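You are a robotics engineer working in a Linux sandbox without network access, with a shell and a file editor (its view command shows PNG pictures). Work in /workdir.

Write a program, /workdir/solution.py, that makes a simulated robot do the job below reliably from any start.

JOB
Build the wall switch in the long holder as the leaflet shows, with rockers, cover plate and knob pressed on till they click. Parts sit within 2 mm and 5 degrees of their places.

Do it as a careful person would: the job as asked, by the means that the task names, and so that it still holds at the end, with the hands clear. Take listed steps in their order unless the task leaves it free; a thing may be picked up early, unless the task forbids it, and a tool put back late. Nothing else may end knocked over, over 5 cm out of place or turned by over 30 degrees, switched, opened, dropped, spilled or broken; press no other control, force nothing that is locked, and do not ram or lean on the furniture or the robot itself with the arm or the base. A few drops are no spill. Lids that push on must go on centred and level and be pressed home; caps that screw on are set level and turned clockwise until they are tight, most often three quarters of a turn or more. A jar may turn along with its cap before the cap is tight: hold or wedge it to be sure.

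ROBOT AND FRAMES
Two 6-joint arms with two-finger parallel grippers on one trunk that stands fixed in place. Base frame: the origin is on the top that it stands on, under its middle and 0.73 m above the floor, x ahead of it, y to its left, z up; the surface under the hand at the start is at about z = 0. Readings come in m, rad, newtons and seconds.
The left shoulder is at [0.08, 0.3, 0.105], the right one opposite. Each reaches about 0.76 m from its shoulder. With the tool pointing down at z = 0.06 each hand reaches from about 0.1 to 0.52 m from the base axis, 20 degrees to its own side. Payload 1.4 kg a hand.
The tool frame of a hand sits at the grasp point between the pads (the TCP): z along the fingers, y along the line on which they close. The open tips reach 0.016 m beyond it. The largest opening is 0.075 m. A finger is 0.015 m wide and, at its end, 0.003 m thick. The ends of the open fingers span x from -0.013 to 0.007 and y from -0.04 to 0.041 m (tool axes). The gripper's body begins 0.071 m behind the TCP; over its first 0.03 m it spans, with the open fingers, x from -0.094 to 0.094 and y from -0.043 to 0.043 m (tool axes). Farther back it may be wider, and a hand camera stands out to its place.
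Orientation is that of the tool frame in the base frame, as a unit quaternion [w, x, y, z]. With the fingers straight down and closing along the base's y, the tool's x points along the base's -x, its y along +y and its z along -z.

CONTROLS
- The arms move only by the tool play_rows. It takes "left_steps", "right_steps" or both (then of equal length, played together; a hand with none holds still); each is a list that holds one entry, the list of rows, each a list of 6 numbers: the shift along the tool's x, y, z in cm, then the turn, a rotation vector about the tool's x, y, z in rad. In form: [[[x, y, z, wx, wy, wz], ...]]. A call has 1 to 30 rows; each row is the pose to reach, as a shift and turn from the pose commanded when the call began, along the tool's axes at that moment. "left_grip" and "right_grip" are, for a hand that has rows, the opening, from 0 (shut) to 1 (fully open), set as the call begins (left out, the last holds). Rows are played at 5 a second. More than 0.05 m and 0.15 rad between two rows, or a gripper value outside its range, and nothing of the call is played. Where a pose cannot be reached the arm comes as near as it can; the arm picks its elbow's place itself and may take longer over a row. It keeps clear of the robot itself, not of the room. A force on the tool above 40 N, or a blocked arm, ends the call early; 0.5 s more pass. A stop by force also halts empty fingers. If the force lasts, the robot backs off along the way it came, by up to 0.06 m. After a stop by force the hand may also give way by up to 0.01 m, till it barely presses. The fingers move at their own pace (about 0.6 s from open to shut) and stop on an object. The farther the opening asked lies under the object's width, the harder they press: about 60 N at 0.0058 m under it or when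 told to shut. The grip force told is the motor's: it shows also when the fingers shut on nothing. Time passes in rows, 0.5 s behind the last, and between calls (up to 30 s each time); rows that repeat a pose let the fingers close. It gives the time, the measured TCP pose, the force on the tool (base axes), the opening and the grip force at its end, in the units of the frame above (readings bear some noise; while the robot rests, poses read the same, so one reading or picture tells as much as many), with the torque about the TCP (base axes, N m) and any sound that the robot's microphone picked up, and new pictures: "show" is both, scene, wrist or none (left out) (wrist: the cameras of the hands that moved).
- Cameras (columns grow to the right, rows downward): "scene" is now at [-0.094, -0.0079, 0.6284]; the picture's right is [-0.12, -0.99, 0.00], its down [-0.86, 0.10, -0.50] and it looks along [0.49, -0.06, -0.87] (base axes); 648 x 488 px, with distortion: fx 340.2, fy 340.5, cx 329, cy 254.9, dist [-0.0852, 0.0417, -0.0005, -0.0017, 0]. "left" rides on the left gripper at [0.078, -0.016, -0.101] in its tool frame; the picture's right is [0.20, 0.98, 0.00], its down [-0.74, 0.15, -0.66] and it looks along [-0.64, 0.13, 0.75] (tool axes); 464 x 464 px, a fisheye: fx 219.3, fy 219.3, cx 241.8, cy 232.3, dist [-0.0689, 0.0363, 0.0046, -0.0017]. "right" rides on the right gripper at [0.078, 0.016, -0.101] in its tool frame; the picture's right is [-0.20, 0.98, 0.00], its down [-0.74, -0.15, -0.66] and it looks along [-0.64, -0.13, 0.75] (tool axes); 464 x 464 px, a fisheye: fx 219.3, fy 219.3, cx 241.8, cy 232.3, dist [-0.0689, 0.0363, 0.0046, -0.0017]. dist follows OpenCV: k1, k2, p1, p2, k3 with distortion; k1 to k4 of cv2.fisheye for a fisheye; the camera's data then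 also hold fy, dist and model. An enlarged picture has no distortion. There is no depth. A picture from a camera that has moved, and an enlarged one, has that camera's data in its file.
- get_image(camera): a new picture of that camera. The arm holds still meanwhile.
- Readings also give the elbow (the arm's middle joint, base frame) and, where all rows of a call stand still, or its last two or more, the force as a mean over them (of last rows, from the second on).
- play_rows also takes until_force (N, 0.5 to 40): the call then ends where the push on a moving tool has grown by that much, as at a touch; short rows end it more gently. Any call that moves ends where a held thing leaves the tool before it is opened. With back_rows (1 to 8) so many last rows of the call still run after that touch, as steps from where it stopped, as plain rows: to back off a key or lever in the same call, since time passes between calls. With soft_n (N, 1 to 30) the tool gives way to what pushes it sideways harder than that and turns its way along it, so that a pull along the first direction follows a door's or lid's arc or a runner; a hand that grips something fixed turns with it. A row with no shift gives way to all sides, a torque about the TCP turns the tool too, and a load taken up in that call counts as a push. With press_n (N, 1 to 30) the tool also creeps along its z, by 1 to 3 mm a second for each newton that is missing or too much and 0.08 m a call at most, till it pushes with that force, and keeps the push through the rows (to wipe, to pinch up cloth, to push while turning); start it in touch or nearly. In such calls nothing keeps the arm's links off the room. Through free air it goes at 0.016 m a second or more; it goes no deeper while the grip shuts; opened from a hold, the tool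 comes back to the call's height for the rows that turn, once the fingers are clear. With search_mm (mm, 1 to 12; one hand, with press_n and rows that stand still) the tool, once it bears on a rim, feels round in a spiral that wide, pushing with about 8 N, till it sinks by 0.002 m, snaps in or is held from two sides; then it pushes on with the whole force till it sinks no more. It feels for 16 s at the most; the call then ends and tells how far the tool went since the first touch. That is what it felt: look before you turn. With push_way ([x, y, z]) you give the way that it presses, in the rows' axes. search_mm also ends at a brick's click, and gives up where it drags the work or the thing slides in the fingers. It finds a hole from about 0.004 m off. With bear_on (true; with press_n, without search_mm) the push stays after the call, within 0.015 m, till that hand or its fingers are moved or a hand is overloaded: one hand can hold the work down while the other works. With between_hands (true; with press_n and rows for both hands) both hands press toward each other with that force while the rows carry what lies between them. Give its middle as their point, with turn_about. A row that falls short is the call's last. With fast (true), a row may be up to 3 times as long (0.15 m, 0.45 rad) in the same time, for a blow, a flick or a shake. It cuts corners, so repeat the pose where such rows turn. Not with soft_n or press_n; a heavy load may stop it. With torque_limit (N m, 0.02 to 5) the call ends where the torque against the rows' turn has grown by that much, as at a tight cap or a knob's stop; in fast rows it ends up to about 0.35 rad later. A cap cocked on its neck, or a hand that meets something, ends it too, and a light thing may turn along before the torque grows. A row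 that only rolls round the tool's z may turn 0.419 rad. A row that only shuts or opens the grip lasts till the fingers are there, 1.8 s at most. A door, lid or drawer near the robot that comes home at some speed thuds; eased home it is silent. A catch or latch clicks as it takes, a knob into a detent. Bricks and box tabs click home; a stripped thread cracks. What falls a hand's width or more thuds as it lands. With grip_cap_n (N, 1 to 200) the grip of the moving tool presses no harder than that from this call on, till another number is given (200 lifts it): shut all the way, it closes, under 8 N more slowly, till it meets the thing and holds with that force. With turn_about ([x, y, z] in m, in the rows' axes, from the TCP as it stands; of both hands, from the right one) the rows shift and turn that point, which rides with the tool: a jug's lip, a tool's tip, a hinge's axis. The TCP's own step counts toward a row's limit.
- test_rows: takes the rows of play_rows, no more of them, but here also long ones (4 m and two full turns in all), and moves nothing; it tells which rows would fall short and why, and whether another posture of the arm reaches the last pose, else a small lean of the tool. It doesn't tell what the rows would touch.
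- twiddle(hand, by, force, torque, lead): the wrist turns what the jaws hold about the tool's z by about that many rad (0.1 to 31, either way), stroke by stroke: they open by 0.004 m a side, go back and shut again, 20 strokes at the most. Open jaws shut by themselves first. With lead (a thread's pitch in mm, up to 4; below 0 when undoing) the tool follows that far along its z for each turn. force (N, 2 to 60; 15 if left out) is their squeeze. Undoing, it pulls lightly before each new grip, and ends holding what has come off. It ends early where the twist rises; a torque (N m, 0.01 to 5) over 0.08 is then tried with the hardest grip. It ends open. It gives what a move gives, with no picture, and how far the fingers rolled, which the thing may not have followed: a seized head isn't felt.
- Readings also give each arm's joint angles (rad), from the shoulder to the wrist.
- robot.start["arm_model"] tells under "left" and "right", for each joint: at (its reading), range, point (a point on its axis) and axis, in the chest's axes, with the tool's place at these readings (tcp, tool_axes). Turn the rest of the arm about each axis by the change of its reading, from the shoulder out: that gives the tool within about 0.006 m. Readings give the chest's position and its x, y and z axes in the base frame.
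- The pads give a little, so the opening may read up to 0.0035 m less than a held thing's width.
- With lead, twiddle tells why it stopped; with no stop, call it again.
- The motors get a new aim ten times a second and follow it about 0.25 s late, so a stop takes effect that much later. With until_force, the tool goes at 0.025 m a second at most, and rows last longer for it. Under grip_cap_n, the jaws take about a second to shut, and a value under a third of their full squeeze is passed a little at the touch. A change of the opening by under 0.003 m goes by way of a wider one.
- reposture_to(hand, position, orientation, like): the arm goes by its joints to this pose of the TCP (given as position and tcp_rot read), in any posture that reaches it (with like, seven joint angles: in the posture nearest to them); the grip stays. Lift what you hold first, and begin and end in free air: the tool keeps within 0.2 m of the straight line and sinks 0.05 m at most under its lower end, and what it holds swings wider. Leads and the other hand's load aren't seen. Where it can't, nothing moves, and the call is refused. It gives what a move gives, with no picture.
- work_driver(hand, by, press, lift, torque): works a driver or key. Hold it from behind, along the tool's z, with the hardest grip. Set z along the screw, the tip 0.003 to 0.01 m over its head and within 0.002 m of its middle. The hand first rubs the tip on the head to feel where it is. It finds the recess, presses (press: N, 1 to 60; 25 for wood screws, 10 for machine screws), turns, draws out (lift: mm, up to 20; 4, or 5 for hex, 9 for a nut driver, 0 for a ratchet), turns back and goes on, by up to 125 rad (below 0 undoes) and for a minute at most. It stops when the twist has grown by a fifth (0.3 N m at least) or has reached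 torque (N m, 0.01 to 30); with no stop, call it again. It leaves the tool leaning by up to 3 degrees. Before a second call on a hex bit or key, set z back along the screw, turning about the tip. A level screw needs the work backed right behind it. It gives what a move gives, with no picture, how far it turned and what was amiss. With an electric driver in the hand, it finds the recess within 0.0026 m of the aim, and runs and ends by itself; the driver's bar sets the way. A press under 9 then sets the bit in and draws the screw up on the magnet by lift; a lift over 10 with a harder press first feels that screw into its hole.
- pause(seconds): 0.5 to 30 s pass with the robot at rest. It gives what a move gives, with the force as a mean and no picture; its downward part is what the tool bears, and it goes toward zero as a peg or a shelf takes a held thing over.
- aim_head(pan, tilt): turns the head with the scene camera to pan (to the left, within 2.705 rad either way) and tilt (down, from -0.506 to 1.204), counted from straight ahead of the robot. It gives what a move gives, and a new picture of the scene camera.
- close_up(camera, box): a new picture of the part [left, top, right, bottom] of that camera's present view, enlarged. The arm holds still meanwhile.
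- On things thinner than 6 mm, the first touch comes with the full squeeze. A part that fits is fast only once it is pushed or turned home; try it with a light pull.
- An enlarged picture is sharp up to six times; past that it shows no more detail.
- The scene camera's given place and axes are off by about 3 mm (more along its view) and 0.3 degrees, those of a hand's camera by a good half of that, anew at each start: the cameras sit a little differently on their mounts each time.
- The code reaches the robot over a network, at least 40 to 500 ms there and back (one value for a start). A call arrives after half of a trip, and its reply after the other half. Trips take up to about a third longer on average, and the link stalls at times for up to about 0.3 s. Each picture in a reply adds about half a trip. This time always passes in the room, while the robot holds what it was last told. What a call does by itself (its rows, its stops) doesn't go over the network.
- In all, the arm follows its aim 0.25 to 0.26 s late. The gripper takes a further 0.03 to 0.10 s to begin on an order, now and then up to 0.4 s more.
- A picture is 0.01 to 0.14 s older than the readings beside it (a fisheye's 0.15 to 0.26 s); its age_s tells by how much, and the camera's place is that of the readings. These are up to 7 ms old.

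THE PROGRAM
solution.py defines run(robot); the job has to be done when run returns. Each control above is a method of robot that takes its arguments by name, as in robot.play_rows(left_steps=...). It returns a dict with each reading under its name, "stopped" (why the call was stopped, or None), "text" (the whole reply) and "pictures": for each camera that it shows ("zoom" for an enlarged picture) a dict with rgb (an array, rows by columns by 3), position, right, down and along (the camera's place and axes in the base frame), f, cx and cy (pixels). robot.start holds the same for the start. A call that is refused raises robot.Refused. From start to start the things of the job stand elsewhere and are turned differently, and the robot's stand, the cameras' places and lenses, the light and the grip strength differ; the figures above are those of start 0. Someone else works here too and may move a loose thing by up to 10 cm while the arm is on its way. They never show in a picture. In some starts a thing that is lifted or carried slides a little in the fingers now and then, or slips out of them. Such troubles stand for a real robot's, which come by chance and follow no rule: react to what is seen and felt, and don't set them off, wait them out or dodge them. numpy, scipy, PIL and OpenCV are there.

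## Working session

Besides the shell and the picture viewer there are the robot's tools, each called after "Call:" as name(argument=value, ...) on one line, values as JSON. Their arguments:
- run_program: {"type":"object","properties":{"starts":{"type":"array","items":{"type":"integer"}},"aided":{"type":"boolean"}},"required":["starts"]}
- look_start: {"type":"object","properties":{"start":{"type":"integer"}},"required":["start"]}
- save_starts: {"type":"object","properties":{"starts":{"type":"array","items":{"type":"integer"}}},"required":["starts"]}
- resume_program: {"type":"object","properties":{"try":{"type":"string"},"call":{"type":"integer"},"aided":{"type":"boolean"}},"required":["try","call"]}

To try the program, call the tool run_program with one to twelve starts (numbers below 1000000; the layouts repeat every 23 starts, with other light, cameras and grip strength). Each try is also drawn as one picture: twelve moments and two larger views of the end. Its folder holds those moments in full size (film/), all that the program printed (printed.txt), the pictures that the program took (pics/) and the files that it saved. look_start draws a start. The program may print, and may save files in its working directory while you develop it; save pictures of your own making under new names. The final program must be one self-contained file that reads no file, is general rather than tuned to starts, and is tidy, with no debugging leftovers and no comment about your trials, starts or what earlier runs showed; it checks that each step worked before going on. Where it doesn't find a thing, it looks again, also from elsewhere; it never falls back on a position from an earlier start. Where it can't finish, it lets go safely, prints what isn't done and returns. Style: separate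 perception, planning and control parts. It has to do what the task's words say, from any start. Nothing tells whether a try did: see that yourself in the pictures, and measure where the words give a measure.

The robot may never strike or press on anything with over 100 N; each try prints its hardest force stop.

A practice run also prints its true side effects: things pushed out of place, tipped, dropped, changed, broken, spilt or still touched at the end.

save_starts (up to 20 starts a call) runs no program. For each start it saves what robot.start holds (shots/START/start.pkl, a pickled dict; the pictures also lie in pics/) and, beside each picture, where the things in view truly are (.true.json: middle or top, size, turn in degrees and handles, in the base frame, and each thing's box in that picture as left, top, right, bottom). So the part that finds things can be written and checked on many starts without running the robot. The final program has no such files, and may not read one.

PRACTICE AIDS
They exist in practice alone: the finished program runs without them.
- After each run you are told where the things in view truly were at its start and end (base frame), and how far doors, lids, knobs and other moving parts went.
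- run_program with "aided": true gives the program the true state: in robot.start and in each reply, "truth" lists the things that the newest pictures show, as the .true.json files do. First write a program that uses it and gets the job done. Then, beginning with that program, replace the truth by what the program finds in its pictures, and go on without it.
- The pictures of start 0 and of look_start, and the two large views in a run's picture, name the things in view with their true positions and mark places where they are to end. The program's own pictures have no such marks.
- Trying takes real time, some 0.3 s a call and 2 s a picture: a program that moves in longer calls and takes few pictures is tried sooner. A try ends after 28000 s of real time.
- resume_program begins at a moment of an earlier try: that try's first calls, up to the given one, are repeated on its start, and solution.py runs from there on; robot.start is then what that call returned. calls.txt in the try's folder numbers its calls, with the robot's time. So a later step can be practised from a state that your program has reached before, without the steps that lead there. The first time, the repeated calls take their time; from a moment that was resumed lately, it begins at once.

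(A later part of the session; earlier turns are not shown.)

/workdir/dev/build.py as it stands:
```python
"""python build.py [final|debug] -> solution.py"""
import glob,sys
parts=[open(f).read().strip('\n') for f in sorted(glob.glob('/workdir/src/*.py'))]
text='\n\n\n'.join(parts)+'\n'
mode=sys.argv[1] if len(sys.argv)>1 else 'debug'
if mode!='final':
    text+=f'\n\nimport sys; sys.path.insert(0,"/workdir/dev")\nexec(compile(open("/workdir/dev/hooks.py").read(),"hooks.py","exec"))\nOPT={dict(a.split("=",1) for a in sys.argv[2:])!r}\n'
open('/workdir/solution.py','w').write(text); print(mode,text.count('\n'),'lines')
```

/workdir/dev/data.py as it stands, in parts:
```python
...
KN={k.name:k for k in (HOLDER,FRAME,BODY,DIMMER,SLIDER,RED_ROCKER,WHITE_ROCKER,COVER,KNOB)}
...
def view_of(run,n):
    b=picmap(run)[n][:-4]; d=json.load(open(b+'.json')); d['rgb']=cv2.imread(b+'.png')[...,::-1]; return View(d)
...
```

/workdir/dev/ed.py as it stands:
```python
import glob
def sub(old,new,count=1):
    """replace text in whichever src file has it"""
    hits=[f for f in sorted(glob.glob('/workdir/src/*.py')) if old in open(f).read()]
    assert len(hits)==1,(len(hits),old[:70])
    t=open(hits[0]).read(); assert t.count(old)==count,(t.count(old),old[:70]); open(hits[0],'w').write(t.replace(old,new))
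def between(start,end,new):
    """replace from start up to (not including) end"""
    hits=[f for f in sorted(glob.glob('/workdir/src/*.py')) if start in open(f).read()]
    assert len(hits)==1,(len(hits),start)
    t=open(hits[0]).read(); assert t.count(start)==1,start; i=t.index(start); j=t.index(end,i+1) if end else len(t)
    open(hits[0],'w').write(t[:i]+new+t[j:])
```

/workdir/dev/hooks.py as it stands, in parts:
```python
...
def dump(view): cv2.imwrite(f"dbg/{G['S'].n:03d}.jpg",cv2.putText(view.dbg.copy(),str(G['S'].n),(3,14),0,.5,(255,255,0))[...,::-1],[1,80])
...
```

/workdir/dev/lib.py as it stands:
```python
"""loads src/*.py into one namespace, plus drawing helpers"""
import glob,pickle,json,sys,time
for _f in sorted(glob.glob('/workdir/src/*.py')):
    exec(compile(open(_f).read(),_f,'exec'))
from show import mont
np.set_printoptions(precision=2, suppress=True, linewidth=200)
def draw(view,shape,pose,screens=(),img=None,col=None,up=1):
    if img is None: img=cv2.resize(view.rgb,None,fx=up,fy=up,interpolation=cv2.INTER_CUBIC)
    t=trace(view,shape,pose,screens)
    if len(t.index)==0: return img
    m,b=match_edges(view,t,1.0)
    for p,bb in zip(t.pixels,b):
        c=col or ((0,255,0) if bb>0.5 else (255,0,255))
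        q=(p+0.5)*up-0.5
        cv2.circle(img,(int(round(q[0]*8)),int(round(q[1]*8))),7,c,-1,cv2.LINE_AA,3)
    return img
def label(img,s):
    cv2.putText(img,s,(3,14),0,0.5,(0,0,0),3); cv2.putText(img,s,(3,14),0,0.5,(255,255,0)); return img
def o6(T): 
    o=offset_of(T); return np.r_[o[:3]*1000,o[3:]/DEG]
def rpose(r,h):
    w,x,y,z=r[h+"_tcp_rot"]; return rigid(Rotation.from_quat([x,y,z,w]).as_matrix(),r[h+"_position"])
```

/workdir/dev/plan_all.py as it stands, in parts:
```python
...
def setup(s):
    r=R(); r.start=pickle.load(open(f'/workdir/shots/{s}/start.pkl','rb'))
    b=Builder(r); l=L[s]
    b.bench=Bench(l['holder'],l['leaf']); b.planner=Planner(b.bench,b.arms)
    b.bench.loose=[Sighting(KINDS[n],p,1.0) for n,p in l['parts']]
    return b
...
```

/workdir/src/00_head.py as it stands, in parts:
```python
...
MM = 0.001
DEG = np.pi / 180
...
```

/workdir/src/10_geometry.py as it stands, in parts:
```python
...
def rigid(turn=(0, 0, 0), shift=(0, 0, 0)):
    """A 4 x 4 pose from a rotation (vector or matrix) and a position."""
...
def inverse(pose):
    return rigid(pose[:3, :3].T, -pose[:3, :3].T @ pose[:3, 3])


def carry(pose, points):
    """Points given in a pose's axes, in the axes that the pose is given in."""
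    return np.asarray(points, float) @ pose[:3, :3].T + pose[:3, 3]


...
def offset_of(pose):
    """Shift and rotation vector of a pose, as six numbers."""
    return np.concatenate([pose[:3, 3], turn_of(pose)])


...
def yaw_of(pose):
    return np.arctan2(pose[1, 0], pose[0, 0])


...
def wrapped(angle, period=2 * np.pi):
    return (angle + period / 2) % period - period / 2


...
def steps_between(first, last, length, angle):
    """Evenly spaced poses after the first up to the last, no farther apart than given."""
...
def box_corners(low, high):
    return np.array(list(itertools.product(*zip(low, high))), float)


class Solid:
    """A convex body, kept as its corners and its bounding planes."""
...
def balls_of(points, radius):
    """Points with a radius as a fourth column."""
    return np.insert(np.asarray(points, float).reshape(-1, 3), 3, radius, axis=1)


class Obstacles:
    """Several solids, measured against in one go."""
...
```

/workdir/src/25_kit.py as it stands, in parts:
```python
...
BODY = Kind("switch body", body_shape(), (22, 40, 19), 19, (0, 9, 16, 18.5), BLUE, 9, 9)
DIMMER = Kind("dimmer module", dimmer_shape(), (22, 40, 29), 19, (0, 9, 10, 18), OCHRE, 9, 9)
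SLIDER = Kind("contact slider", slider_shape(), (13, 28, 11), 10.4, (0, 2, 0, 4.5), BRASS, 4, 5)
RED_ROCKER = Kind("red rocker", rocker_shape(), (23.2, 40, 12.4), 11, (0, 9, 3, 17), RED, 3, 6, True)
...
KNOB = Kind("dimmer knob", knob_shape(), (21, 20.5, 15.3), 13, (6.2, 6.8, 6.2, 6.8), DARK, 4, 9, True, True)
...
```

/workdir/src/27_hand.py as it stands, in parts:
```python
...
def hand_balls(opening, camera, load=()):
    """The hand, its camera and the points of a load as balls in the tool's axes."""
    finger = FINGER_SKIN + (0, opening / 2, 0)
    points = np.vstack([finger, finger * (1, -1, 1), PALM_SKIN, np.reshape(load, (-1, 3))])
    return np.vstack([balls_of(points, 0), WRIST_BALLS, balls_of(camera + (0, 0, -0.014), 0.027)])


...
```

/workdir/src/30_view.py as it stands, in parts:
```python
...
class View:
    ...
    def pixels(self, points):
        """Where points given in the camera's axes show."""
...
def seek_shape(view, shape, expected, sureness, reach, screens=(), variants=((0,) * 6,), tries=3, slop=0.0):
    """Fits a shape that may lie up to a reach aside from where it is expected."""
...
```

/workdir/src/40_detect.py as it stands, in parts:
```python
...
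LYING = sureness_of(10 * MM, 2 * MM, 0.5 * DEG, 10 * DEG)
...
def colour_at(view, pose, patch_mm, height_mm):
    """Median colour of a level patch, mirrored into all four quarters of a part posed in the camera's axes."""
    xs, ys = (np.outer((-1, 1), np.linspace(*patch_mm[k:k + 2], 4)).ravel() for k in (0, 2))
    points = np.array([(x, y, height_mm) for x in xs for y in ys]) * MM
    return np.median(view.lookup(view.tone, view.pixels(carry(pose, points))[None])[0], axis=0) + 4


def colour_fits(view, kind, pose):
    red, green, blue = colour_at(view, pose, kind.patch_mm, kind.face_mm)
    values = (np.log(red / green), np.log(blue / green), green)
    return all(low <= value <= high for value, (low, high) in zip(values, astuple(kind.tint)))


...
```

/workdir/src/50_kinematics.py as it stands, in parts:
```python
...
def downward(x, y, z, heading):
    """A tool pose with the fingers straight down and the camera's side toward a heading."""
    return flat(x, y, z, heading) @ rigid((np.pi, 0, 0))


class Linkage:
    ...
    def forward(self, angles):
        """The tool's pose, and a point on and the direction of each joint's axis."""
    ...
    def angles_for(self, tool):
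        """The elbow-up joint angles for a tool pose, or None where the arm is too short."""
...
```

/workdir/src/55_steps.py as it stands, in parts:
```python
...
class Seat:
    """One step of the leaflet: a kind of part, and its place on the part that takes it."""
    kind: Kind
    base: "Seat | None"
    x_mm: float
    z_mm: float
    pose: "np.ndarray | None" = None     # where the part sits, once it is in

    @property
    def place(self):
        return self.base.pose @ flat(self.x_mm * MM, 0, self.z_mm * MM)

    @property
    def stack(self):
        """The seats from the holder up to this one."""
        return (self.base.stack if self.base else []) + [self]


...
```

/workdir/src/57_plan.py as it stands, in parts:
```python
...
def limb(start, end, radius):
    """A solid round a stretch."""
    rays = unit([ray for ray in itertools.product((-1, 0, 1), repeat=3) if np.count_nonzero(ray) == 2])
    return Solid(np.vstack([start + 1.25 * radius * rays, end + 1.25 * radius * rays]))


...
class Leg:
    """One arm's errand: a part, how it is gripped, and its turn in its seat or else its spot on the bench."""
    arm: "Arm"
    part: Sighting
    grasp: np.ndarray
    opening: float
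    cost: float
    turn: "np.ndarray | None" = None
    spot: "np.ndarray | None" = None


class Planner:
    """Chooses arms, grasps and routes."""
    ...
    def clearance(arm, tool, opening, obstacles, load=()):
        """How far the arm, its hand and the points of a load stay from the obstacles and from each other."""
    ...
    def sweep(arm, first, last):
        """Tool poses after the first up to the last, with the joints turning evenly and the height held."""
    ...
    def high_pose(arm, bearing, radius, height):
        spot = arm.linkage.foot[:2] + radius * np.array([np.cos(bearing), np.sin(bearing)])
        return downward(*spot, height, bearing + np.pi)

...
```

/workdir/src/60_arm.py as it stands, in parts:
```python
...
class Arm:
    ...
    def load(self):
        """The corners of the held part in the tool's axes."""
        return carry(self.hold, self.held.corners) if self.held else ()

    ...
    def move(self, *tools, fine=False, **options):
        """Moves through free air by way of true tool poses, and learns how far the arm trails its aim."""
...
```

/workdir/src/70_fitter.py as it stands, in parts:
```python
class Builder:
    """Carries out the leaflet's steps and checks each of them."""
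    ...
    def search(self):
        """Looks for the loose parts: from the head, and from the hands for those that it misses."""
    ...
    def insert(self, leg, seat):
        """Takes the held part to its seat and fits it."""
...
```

```bash
cd /workdir && cat > dev/p_probe.py <<'E'
def _run(robot):
    b=Builder(robot); rng=np.random.default_rng(1); out=[]
    b.arms[0].move(Planner.high_pose(b.arms[0],0.9,0.3,0.15))
    arm=b.arms[1]; foot=arm.linkage.foot
    def probe(tag,via,goal):
        poses=[via]+steps_between(via,goal,np.linalg.norm((via-goal)[:3,3])/27.5,9)
        rows=[(offset_of(inverse(arm.command)@p)*(100,100,100,1,1,1)).tolist() for p in poses]
        try: r=robot.test_rows(right_steps=[rows])
        except robot.Refused as e: print('refused',e); return
        out.append((tag,poses,r['text']))
        if len(out)<3: print(r['text'][:900],list(r))
    for opening in (0.04,0.07):
      for bearing in (-1.2,0.0,1.3):
        arm.move(*Planner.sweep(arm,arm.tool,Planner.high_pose(arm,bearing,0.24,0.1)),opening=opening,fine=True)
        for k in range(70):
            be=bearing+rng.uniform(-.4,.4); d=np.array([np.cos(be),np.sin(be),0])
            goal=downward(*(foot+0.06*d)[:2],rng.choice([0.02,0.03,rng.uniform(0.02,0.13)]),be+np.pi+rng.uniform(-1.8,1.8))@rigid((0,rng.choice([0,rng.uniform(-.45,.45)]),0))
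            probe(('foot',opening),rigid(shift=0.17*d)@goal,goal)
    arm.move(*Planner.sweep(arm,arm.tool,Planner.high_pose(arm,1.1,0.3,0.1)),opening=0.05,fine=True)
    for k in range(160):
        a=rng.uniform(-1.3,0.7); d=np.array([np.cos(a),np.sin(a),0])
        goal=downward(0.0,0,rng.choice([0.02,0.03,rng.uniform(0.02,0.15)]),1.4+np.pi+rng.uniform(-1.8,1.8))@rigid((0,rng.choice([0,rng.uniform(-.45,.45)]),0))
        probe(('pole',0.05),rigid(shift=0.17*d*(1,0.7,0))@goal,rigid(shift=0.02*d)@goal)
    pickle.dump((out,arm.mount),open('probe.pkl','wb'))
E
python dev/build.py debug patch=/workdir/dev/p_probe.py
```

```text
debug 1833 lines
```

Call:
run_program(starts=[0])

```text
start 0: the program ran to its end; ended at 191 s after 588 calls; force stops 0; side effects: none; picture: runs/015_start0/film.png
truly, at the start (base frame, m): switch frame middle [0.132, 0.119, 0.006], turned -91.0 degrees; switch body middle [0.206, -0.08, 0.01], turned -129.0 degrees; contact slider middle [0.205, -0.167, 0.006], turned 99.0 degrees; switch body middle [0.237, 0.099, 0.01], turned 144.0 degrees; contact slider middle [0.431, -0.345, 0.006], turned 171.0 degrees; switch body middle [0.148, -0.259, 0.01], turned -5.0 degrees; contact slider middle [0.422, -0.102, 0.006], turned -59.0 degrees; dimmer module middle [0.408, 0.064, 0.015], turned 163.0 degrees; red rocker middle [0.323, -0.252, 0.006], turned 119.0 degrees; white rocker middle [0.399, -0.242, 0.006], turned 116.0 degrees; white rocker middle [0.211, -0.345, 0.006], turned 20.0 degrees; cover plate middle [0.363, 0.182, 0.004], turned 81.0 degrees; dimmer knob middle [0.332, -0.178, 0.008], turned 77.0 degrees; contact deck middle [0.37, -0.47, 0.008], turned -85.0 degrees; contact deck middle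 [0.465, -0.47, 0.008], turned -96.0 degrees; contact deck middle [0.275, -0.47, 0.008], turned -93.0 degrees
truly, at the end (base frame, m): switch frame middle [0.132, 0.119, 0.006], turned -91.0 degrees; switch body middle [0.206, -0.08, 0.01], turned -129.0 degrees; contact slider middle [0.205, -0.167, 0.006], turned 99.0 degrees; switch body middle [0.237, 0.099, 0.01], turned 144.0 degrees; switch body middle [0.148, -0.259, 0.01], turned -5.0 degrees; contact slider middle [0.422, -0.102, 0.006], turned -59.0 degrees; dimmer module middle [0.408, 0.064, 0.015], turned 163.0 degrees; red rocker middle [0.323, -0.252, 0.006], turned 119.0 degrees; white rocker middle [0.399, -0.242, 0.006], turned 116.0 degrees; white rocker middle [0.211, -0.345, 0.006], turned 20.0 degrees; cover plate middle [0.363, 0.182, 0.004], turned 81.0 degrees; dimmer knob middle [0.332, -0.178, 0.008], turned 77.0 degrees; wall switch leaflet middle [0.615, -0.084, 0.133], turned -92.0 degrees
right hand would fall short: row 17, 18, 19, 20, 21, 22, 23, 24, 25, 26, 27, 28, 29 (row 17: the arm would meet the robot's body; short by 0.007 m and 0.0 rad; no clear posture reaches the last pose from here) ['stopped', 'text', 'right hand would fall short', 'pictures']
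right hand would fall short: row 12, 13, 14, 15, 16, 17, 18, 19, 20, 21, 22, 23, 24, 25, 26, 27, 28, 29 (row 12: the arm would meet the robot's body; short by 0.003 m and 0.0 rad; no clear posture reaches the last pose from here) ['stopped', 'text', 'right hand would fall short', 'pictures']
```

```bash
cd /workdir && cat > dev/fitbody.py <<'E'
__name__='x'
exec(open('/workdir/dev/plan_all.py').read())
import re
out,mount=pickle.load(open('/workdir/runs/015_start0/probe.pkl','rb'))
b=setup(0); arm=b.arms[1]; K=arm.linkage
D={'foot':[],'pole':[]}
for tag,poses,text in out:
    m=re.search(r"\(row (\d+): ([^;]*); short by ([\d.]+) m and ([\d.]+)",text)
    if not m: continue
    k=int(m[1])
    if k<2: continue
    hit='meet' in m[2]
    p=poses[k-2].copy(); step=poses[k-1][:3,3]-p[:3,3]
    if hit: p[:3,3]+=step*np.clip(1-float(m[3])/np.linalg.norm(step),0,1)
    q=K.angles_for(p)
    if q is None: continue
    D[tag[0]].append((hit,tag[1],p,q,K.forward(q)[1]))
if len(sys.argv)>1:
  print(K.points[:4]*1000, K.rest)
  for k,v in D.items():
    print(k,len(v),sum(x[0] for x in v))
    rows=[]
    for hit,op,p,q,J in v:
        if not hit: continue
        c=Planner.clearance(arm,p,op,Obstacles(Planner.POLE))*1000
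        o=p[:3,3]-(K.foot if k=='foot' else 0); be=np.arctan2(o[1],o[0])
        rows.append((np.hypot(*o[:2])*1000,p[2,3]*1000,wrapped(yaw_of(p)-be-np.pi)/DEG,np.arcsin(-p[2,0])/DEG,be/DEG,op*1000,c))
    rows=np.array(rows); print(np.percentile(rows[:,-1],[0,5,25,50,75,95,100]))
    r=rows[(np.abs(rows[:,3])<1)&(rows[:,1]<31)]; print(r[np.argsort(r[:,2])][::6 if k=='foot' else 3].round().astype(int))
E
python dev/fitbody.py 1
```

```text
Traceback (most recent call last):
  File "/workdir/dev/fitbody.py", line 2, in <module>
    exec(open('/workdir/dev/plan_all.py').read())
    ~~~~^^^^^^^^^^^^^^^^^^^^^^^^^^^^^^^^^^^^^^^^^
  File "<string>", line 2, in <module>
  File "<string>", line 4, in <module>
  File "/workdir/src/55_steps.py", line 1, in <module>
    @dataclass(eq=False)
     ~~~~~~~~~^^^^^^^^^^
AttributeError: 'NoneType' object has no attribute '__dict__'. Did you mean: '__dir__'?
```

```bash
cd /workdir && cat > /tmp/e.py <<'E'
import sys; sys.path.insert(0,'dev')
from ed import *
sub('''    base: "Seat | None"
    x_mm: float
    z_mm: float
    pose: "np.ndarray | None" = None     # where the part sits, once it is in''','''    base: object                # the seat of the part that takes it
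    x_mm: float
    z_mm: float
    pose: np.ndarray = None     # where the part sits, once it is in''')
sub('    arm: "Arm"','    arm: object')
sub('''    turn: "np.ndarray | None" = None
    spot: "np.ndarray | None" = None''','''    turn: np.ndarray = None
    spot: np.ndarray = None''')
E
python /tmp/e.py; grep -n ': "' src/*.py | grep -v '{' ; python dev/fitbody.py 1
```

```text
src/70_fitter.py:275:    print("Not fitted: " + ", ".join(seat.kind.name for seat in left) if left else "The wall switch is built.")
[[  60.  -300.2   64.1]
 [  80.  -300.1  105. ]
 [ 190.5 -299.5  344.8]
 [ 441.3 -298.2  371.8]] [0.01 0.43 1.27 1.44 1.57 0.01]
foot 385 380
[-25.41 -18.79 -11.52  -8.48   1.45  26.3   31.86]
[[ 132   30 -102    0  -22   70   -5]
 [ 131   30  -95    0   10   70   -3]
 [ 154   20  -84    0  -70   70   22]
 [ 109   20  -80    0   22   40  -13]
 [ 160   20  -70    0  -91   70   30]
 [ 103   20  -59    0   16   40  -16]
 [ 100   20  -46    0   60   70   -9]
 [  90   30  -39    0   13   40  -10]
 [ 102   30  -28   -1   65   40  -16]
 [ 137   30  -12    0    8   40  -16]
 [ 156   30   -3    0  -10   40  -11]
 [ 163   30    3    0   -4   70   -9]
 [ 166   20   10    0  -72   40   -9]
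 [ 161   30   21    0    3   70  -10]
 [ 151   20   31    0  -15   40  -11]
 [ 133   30   39    0  -57   40  -14]
 [ 127   30   50    0  -80   40   -3]
 [ 106   30   54    0  -55   40  -10]
 [ 102   20   59    0  -12   40  -16]
 [ 124   30   68    0  -21   70   -6]
 [ 143   20   77    0   69   40   20]
 [ 163   20   93    0  -86   70   31]
 [ 121   30   99    0  -57   40   -2]]
pole 147 147
[-29.2  -21.99  -6.14  -0.08   4.48   9.71  14.22]
[[ 122   30 -179    0  -16   50    9]
 [ 123   30 -173    0  -16   50   10]
 [ 137   23 -151    0  -30   50    7]
 [  85   20  -11    0   29   50  -25]
 [  85   20   -5    0  -16   50  -14]
 [ 111   20    7    0  -27   50   -2]
 [ 103   30   14    0   15   50   -8]
 [ 103   30   23    0  -13   50   -5]
 [  89   20   38    0  -52   50  -24]
 [  80   30   53    0   22   50   -1]
 [  83   30   59    0   12   50   -3]
 [  92   21   81    0  -64   50    2]
 [  87   30   87    0  -36   50    3]
 [  93   20   95    0   23   50    1]
 [  95   20  105    0  -29   50    3]
 [ 102   30  126    0  -50   50    8]
 [ 119   20  136    0  -36   50    6]
 [ 136   30  148    0   25   50    7]
 [ 131   30  163    0    8   50   14]
 [ 125   30  172    0  -11   50   10]]
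```

```bash
cd /workdir && cat > /tmp/f.py <<'E'
exec(open('/workdir/dev/fitbody.py').read())
H=[]
for hit,op,p,q,J in D['foot']:
    c=Planner.clearance(arm,p,op,Obstacles(Planner.POLE))
    h=hand_balls(op,arm.mount[:3,3]); h[:,:3]=carry(p,h[:,:3])-K.foot*(1,1,0)
    if hit: H.append((c,h,p,op))
rows=np.array([(*((p[:3,3]-K.foot*(1,1,0))*1000),yaw_of(p)/DEG,np.arcsin(-p[2,0])/DEG,op*1000,c*1000) for c,h,p,op in H if c>0.008])
print(len(rows)); print(rows[np.argsort(-rows[:,2])][:14].round().astype(int))
res=[]
for hx,hy,hz in itertools.product((.03,.037,.045,.052),(.1,.105,.11,.115,.12),(.01,.015,.02,.025,.03,.04)):
    O=Obstacles([Solid(box_corners((-hx,-hy,-.01),(hx,hy,hz)))])
    e=np.array([min(c+0.009,O.clearance(h)) for c,h,p,op in H])*1000
    res.append((np.abs(e).mean(),hx,hy,hz,np.percentile(e,[0,5,50,95,100]).round(1)))
for r in sorted(res,key=lambda r:r[0])[:4]: print(r)
E
python /tmp/f.py
```

```text
79
[[  36  126   73  -54    2   40   16]
 [  29 -130   64   41  -25   40   32]
 [  54  120   58  -20    0   40   10]
 [  17  138   57  -23   10   40   14]
 [  58 -106   47   59  -17   40   16]
 [  72 -109   46   78  -25   70   31]
 [  26 -130   44  164  -24   40   14]
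 [  27  136   38 -160    0   70   13]
 [  20 -144   35   -5    7   40   19]
 [  28 -155   33    7    0   70   22]
 [   4 -139   30  148   -2   40   14]
 [  71 -118   30   28    0   40   16]
 [  38 -134   30   48    0   40   20]
 [  29 -136   30  174    0   40   17]]
(np.float64(3.7585975405667154), 0.037, 0.11, 0.04, array([-16.4, -10.2,  -0.7,   5.7,  16.9]))
(np.float64(3.832066300399723), 0.03, 0.11, 0.04, array([-16.4,  -9.8,  -0.2,   7.6,  16.9]))
(np.float64(3.929007145837779), 0.037, 0.105, 0.04, array([-16.4,  -9.9,  -0.3,   6.8,  16.9]))
(np.float64(3.937197040028352), 0.03, 0.115, 0.04, array([-16.4, -10.4,  -1.1,   7.3,  16.9]))
```

```bash
cd /workdir && cat >> /tmp/f.py <<'E'
from scipy.optimize import minimize
def err(x,show=False):
    hx,hy,hz,px,py,ph=np.abs(x)
    O=Obstacles([Solid(box_corners((-hx,-hy,-.01),(hx,hy,hz))),Solid(box_corners((-px,-py,-.01),(px,py,ph)))])
    e=np.array([min(c+0.009,O.clearance(h)) for c,h,p,op in H])*1000
    if show: print(np.abs(x)*1000,np.abs(e).mean(),np.percentile(e,[0,5,50,95,99,100]).round(1))
    return (e**2).mean()
for x0 in ((.04,.105,.02,.015,.1,.07),(.04,.11,.02,.03,.08,.06)):
    r=minimize(err,x0,method='Nelder-Mead',options=dict(maxfev=500)); err(r.x,True)
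E
python /tmp/f.py | tail -2; ls runs/014_start33/pics | head -30 | tr '\n' ' '; python - <<'E'
import cv2,glob
f=sorted(glob.glob('/workdir/runs/014_start33/pics/*scene.png'))[1]
im=cv2.imread(f); cv2.imwrite('/workdir/dev/m.png',cv2.resize(im[250:],None,fx=2,fy=2,interpolation=cv2.INTER_CUBIC))
E
```

```text
[ 39.75  93.8   46.96  24.17 103.54  70.64] 3.13225701158632 [-16.4  -9.8  -0.6   4.1   6.1   7.7]
[ 43.55  87.73  16.69  27.63 102.84  71.21] 3.2305392224922964 [-16.4  -9.9  -0.8   4.5   6.6   9.6]
000_left.json 000_left.png 000_right.json 000_right.png 000_scene.json 000_scene.png 002_zoom.json 002_zoom.png 004_zoom.json 004_zoom.png 005_scene.json 005_scene.png 006_zoom.json 006_zoom.png 007_zoom.json 007_zoom.png 011_scene.json 011_scene.png 012_zoom.json 012_zoom.png 013_zoom.json 013_zoom.png 014_zoom.json 014_zoom.png 015_zoom.json 015_zoom.png 016_zoom.json 016_zoom.png 017_zoom.json 017_zoom.png 
```

View /workdir/dev/m.png

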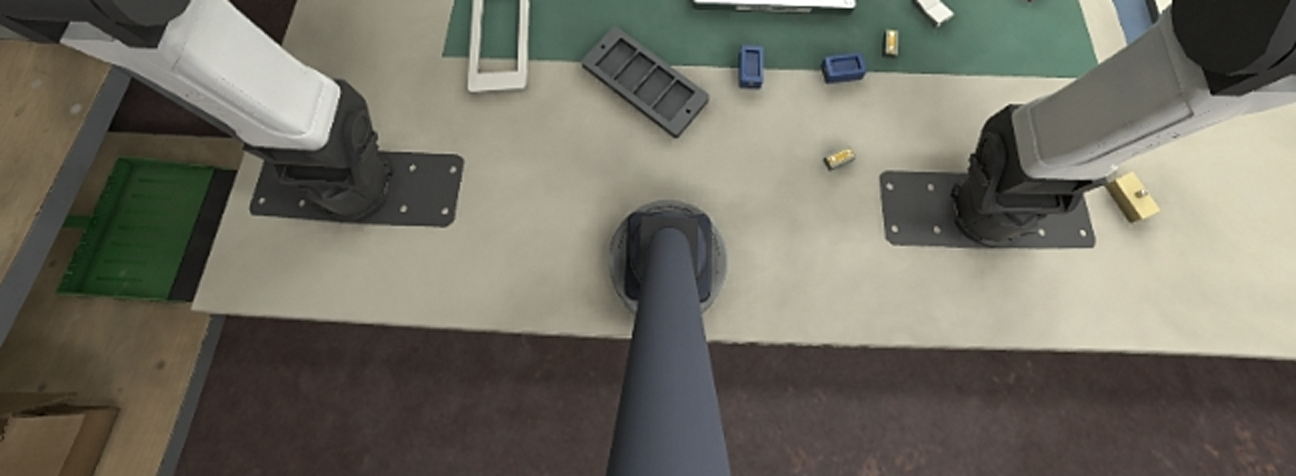

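```bash
cd /workdir && cat > /tmp/f.py <<'E'
exec(open('/workdir/dev/fitbody.py').read())
from scipy.optimize import minimize
H=[]
for hit,op,p,q,J in D['pole']:
    h=hand_balls(op,arm.mount[:3,3]); h[:,:3]=carry(p,h[:,:3])
    H.append((np.vstack([h,balls_of(np.linspace(J[2],J[3],5),0.04)]),p))
def err(x,show=False):
    x0,hx,hz,r,x1=x
    O=Obstacles([Solid(box_corners((x0-hx,-hx,-.01),(x0+hx,hx,hz))),limb(np.array([x1,0,0]),np.array([-.17,0,.6]),r)])
    e=np.array([O.clearance(h) for h,p in H])*1000
    if show: print(x*1000,np.abs(e).mean(),np.percentile(e,[0,5,25,50,75,95,99,100]).round(1))
    return (np.where(e>0,4,1)*e**2).mean()
for x0 in ((0.002,.055,.05,.03,0.005),(0.002,.06,.02,.04,0.005)):
    r=minimize(err,x0,method='Nelder-Mead',options=dict(maxfev=400)); err(r.x,True)
E
python /tmp/f.py; ls shots | tr '\n' ' '; ls shots/0 shots/0/pics; grep -h "HEAD SCAN" runs/014*/log.txt | sed -E "s/\[.*\] missing/ missing/" | cut -c1-120
```

```text
[ -2.51  32.38 111.31  17.75  24.66] 4.630185762725286 [-14.2 -11.   -5.7  -3.1  -0.3   6.6   9.6  11.2]
[-46.06 452.41  11.18   9.59  51.86] 5.232291023192319 [-15.4 -12.2  -7.5  -2.5   1.8   4.5   8.    8.4]
0 1 10 11 12 13 14 15 16 17 18 19 2 20 21 22 3 4 5 6 7 8 9 shots/0:
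pics
start.pkl

shots/0/pics:
000_left.json
000_left.png
000_left.true.json
000_right.json
000_right.png
000_right.true.json
000_scene.json
000_scene.png
000_scene.true.json
24 18.5 HEAD SCAN 13  missing []
24 16.7 HEAD SCAN 13  missing ['switch body']
88 98.8 HEAD SCAN 13  missing ['switch body']
145 156.6 HEAD SCAN 13  missing ['switch body']
197 199.2 HEAD SCAN 13  missing ['switch body']
249 242.2 HEAD SCAN 13  missing []
264 255.6 HEAD SCAN 13  missing []
279 269.0 HEAD SCAN 13  missing []
294 282.6 HEAD SCAN 13  missing ['switch body']
346 328.5 HEAD SCAN 13  missing []
28 34.8 HEAD SCAN 12  missing ['switch body']
24 18.0 HEAD SCAN 13  missing []
24 16.0 HEAD SCAN 13  missing []
49 52.4 HEAD SCAN 13  missing []
27 17.9 HEAD SCAN 11  missing ['switch frame', 'contact slider']
24 16.3 HEAD SCAN 13  missing []
24 17.0 HEAD SCAN 13  missing []
318 587.0 HEAD SCAN 0  missing ['dimmer knob']
377 639.6 HEAD SCAN 0  missing ['dimmer knob']
436 692.1 HEAD SCAN 0  missing ['dimmer knob']
495 745.7 HEAD SCAN 0  missing ['dimmer knob']
554 798.3 HEAD SCAN 0  missing ['dimmer knob']
613 850.9 HEAD SCAN 0  missing ['dimmer knob']
672 904.0 HEAD SCAN 0  missing ['dimmer knob']
24 19.0 HEAD SCAN 12  missing ['switch body']
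24 16.4 HEAD SCAN 13  missing []
24 15.1 HEAD SCAN 12  missing ['dimmer module']
444 756.8 HEAD SCAN 0  missing ['dimmer knob']
502 798.4 HEAD SCAN 0  missing ['dimmer knob']
560 839.8 HEAD SCAN 0  missing ['dimmer knob']
618 881.0 HEAD SCAN 0  missing ['dimmer knob']
676 922.3 HEAD SCAN 0  missing ['dimmer knob']
734 963.4 HEAD SCAN 0  missing ['dimmer knob']
792 1004.8 HEAD SCAN 0  missing ['dimmer knob']
850 1046.3 HEAD SCAN 0  missing ['dimmer knob']
24 15.8 HEAD SCAN 13  missing []
```

```bash
cd /workdir && cat > dev/colours.py <<'E'
exec(open('/workdir/dev/data.py').read())
L=pickle.load(open('/workdir/dev/layouts.pkl','rb'))
import collections,os
rows=collections.defaultdict(list)
SM=[BODY,DIMMER,SLIDER,RED_ROCKER,KNOB]
for d in sorted(glob.glob('/workdir/runs/'+sys.argv[1])):
    run=d.split('/')[-1]; s=int(run.split('start')[1])
    N=int(next(l for l in open(d+'/log.txt') if 'HEAD SCAN' in l).split()[0])
    ns=[int(l.split()[0]) for l in open(d+'/calls.log') if 'close_up' in l and "'scene'" in l and N-13<int(l.split()[0])<=N]
    views=[view_of(run,n) for n in ns]
    for name,pose in L[s%23]['parts']:
        k=KN[name]
        v=min(views,key=lambda v:np.abs(v.pixels(carry(inverse(v.pose),pose[:3,3]))/(v.width,v.height)-.5).max())
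        f=seek_shape(v,k.shape,inverse(v.pose)@pose,LYING,12*MM)
        r,g,b=colour_at(v,f.pose,k.patch_mm,k.face_mm)
        conf=[seek_shape(v,o.shape,f.pose,LYING,8*MM).support for o in SM] if not k.large else [0]*5
        rows[name].append((s,f.support,np.log(r/g),np.log(b/g),g,colour_fits(v,k,f.pose),*conf))
for name,r in rows.items():
    r=np.array(r); ok=r[r[:,1]>.68]
    print(name,len(r),'sup',np.percentile(r[:,1],[0,10,50]),'r',np.percentile(ok[:,2],[0,50,100]),'b',np.percentile(ok[:,3],[0,50,100]),'g',np.percentile(ok[:,4],[0,50,100]).round(),'conf max',ok[:,6:].max(0))
    for x in r[(r[:,5]==0)|(r[:,1]<.72)]: print('    ',x[:6])
E
python dev/colours.py '014*' | sed -E 's/ +/ /g'
```

```text
switch frame 12 sup [0.63 0.94 0.99] r [-0.07 -0.03 0.07] b [-0.11 0.02 0.06] g [ 79. 95. 127.] conf max [0. 0. 0. 0. 0.]
 [ 28. 0.63 0.01 -0.05 100.75 1. ]
switch body 36 sup [0.1 0.92 0.98] r [-0.42 -0.26 -0.05] b [0.16 0.38 0.5 ] g [ 76. 107. 150.] conf max [1. 0.94 0.71 0.78 0.45]
 [ 24. 0.99 -0.05 0.16 126.64 0. ]
 [25. 0.44 0.01 -0.06 43.55 0. ]
 [ 31. 0.1 0.1 -0.18 116.68 0. ]
contact slider 36 sup [0.71 0.78 0.84] r [-0.01 0.14 0.28] b [-0.92 -0.67 -0. ] g [ 84. 215. 259.] conf max [0.53 0.53 0.91 0.44 0.49]
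 [ 23. 0.81 -0.01 -0. 258.63 0. ]
 [ 28. 0.71 0. -0.42 257.69 1. ]
dimmer module 12 sup [0.52 0.83 0.95] r [0.06 0.08 0.16] b [-0.42 -0.29 -0.23] g [166. 213. 239.] conf max [0.67 0.98 0.51 0.78 0.44]
 [ 33. 0.52 0.04 -0.16 192.26 1. ]
red rocker 12 sup [0.86 0.89 0.95] r [0.58 0.87 1.16] b [-0.22 -0.08 0.04] g [ 53. 73. 106.] conf max [0.57 0.83 0.42 0.99 0.37]
white rocker 24 sup [0.77 0.84 0.92] r [-0.02 0.01 0.11] b [-0.17 -0.03 0. ] g [175. 232. 259.] conf max [0.53 0.77 0.44 0.97 0.44]
cover plate 12 sup [0.89 0.93 0.99] r [-0.03 0.02 0.09] b [-0.17 -0.05 -0.01] g [145. 194. 238.] conf max [0. 0. 0. 0. 0.]
dimmer knob 12 sup [0.87 0.87 0.91] r [-0.09 -0.02 0.06] b [-0.19 -0.04 0.03] g [48. 65. 80.] conf max [0.28 0.33 0.29 0.36 0.96]
```

```bash
cd /workdir && python - <<'E' | sed -E 's/ +/ /g; s/\[ /[/g'
import sys; sys.path.insert(0,'dev')
from stats import *
A=L('014*')
for kind in ('rocker','plate','knob'):
    print(kind)
    for l in A:
        if l['kind']!=kind or not l['push']: continue
        W=l['watch']; out=[]
        for a,b in zip(W,W[1:]+[None]):
            if a['tag']=='line_up' and (b is None or b['tag']=='push_home'): out.append('| L'+str(a['miss'][[0,1,5]]))
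            if a['tag']=='push_home': out.append(str(a['miss'][:3] if kind!='plate' else a['miss'][[0,1,2,4]]))
        if kind!='rocker' or len(out)>1: print(l['run'][-2:],*out[:14],'conf',l['confirm'][:3] if l['confirm'] is not None else '')
E
```

```text
rocker
plate
23 | L[0.5 0. -0.3] conf [0.3 -0.1 0.1]
25 | L[0.6 -0.2 0.2] [-2.2 -0.5 19.8 0.8] [-3.2 -0.3 14.8 6.1] [-2.9 -0.4 14.7 6.1] | L[-0.7 0.6 -0.4] [-0.7 0.5 18.9 0.2] [-0.3 0.2 18.6 1.1] [1.8 -0. 16.1 7.4] | L[0.3 0.3 -0.1] [1.1 -0.3 18.9 0.6] [1. -0.2 17.1 2.4] conf [0. -0.3 0.3]
26 | L[-0.1 0.7 -0.1] conf [0.1 -0.1 -0.2]
29 | L[0.4 0.3 0.2] conf [0.3 0.1 -0.2]
30 | L[0.3 0.1 -0.1] conf [0. 0.1 0.1]
31 | L[-0.1 0.7 -0.2] conf [-0. 0.4 0.4]
33 | L[0.4 -0.5 0.1] conf [0.2 -0.3 0. ]
34 | L[0.3 0.4 0.1] [-0. 0.3 19.7 -0.4] [-0. -0.2 19.6 -0.7] [0.3 -0.4 18.8 0.5] | L[-0.5 -0.6 0. ] conf [-0.1 -0.1 0.2]
knob
23 | L[-0.7 0.6 -0.1] conf [0.3 -0.1 1.6]
25 | L[-0.3 0.4 -0.1] conf [0.5 -0. 1.1]
26 | L[0.5 0.4 0.1] conf [0.6 -0.7 1.2]
29 | L[0.3 0.2 0. ] conf [0.5 -0. 1. ]
30 | L[-0.5 0.4 -0.5] conf 
31 | L[-0.5 0.2 0.1] [0.7 -0. 11.2] | L[-0.2 -0.2 0.2] conf [0.5 -0.1 1.5]
33 | L[0.4 -0.3 0.1] conf 
34 | L[-0. 0.5 0.1] conf [0.6 0.9 1.5]
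```

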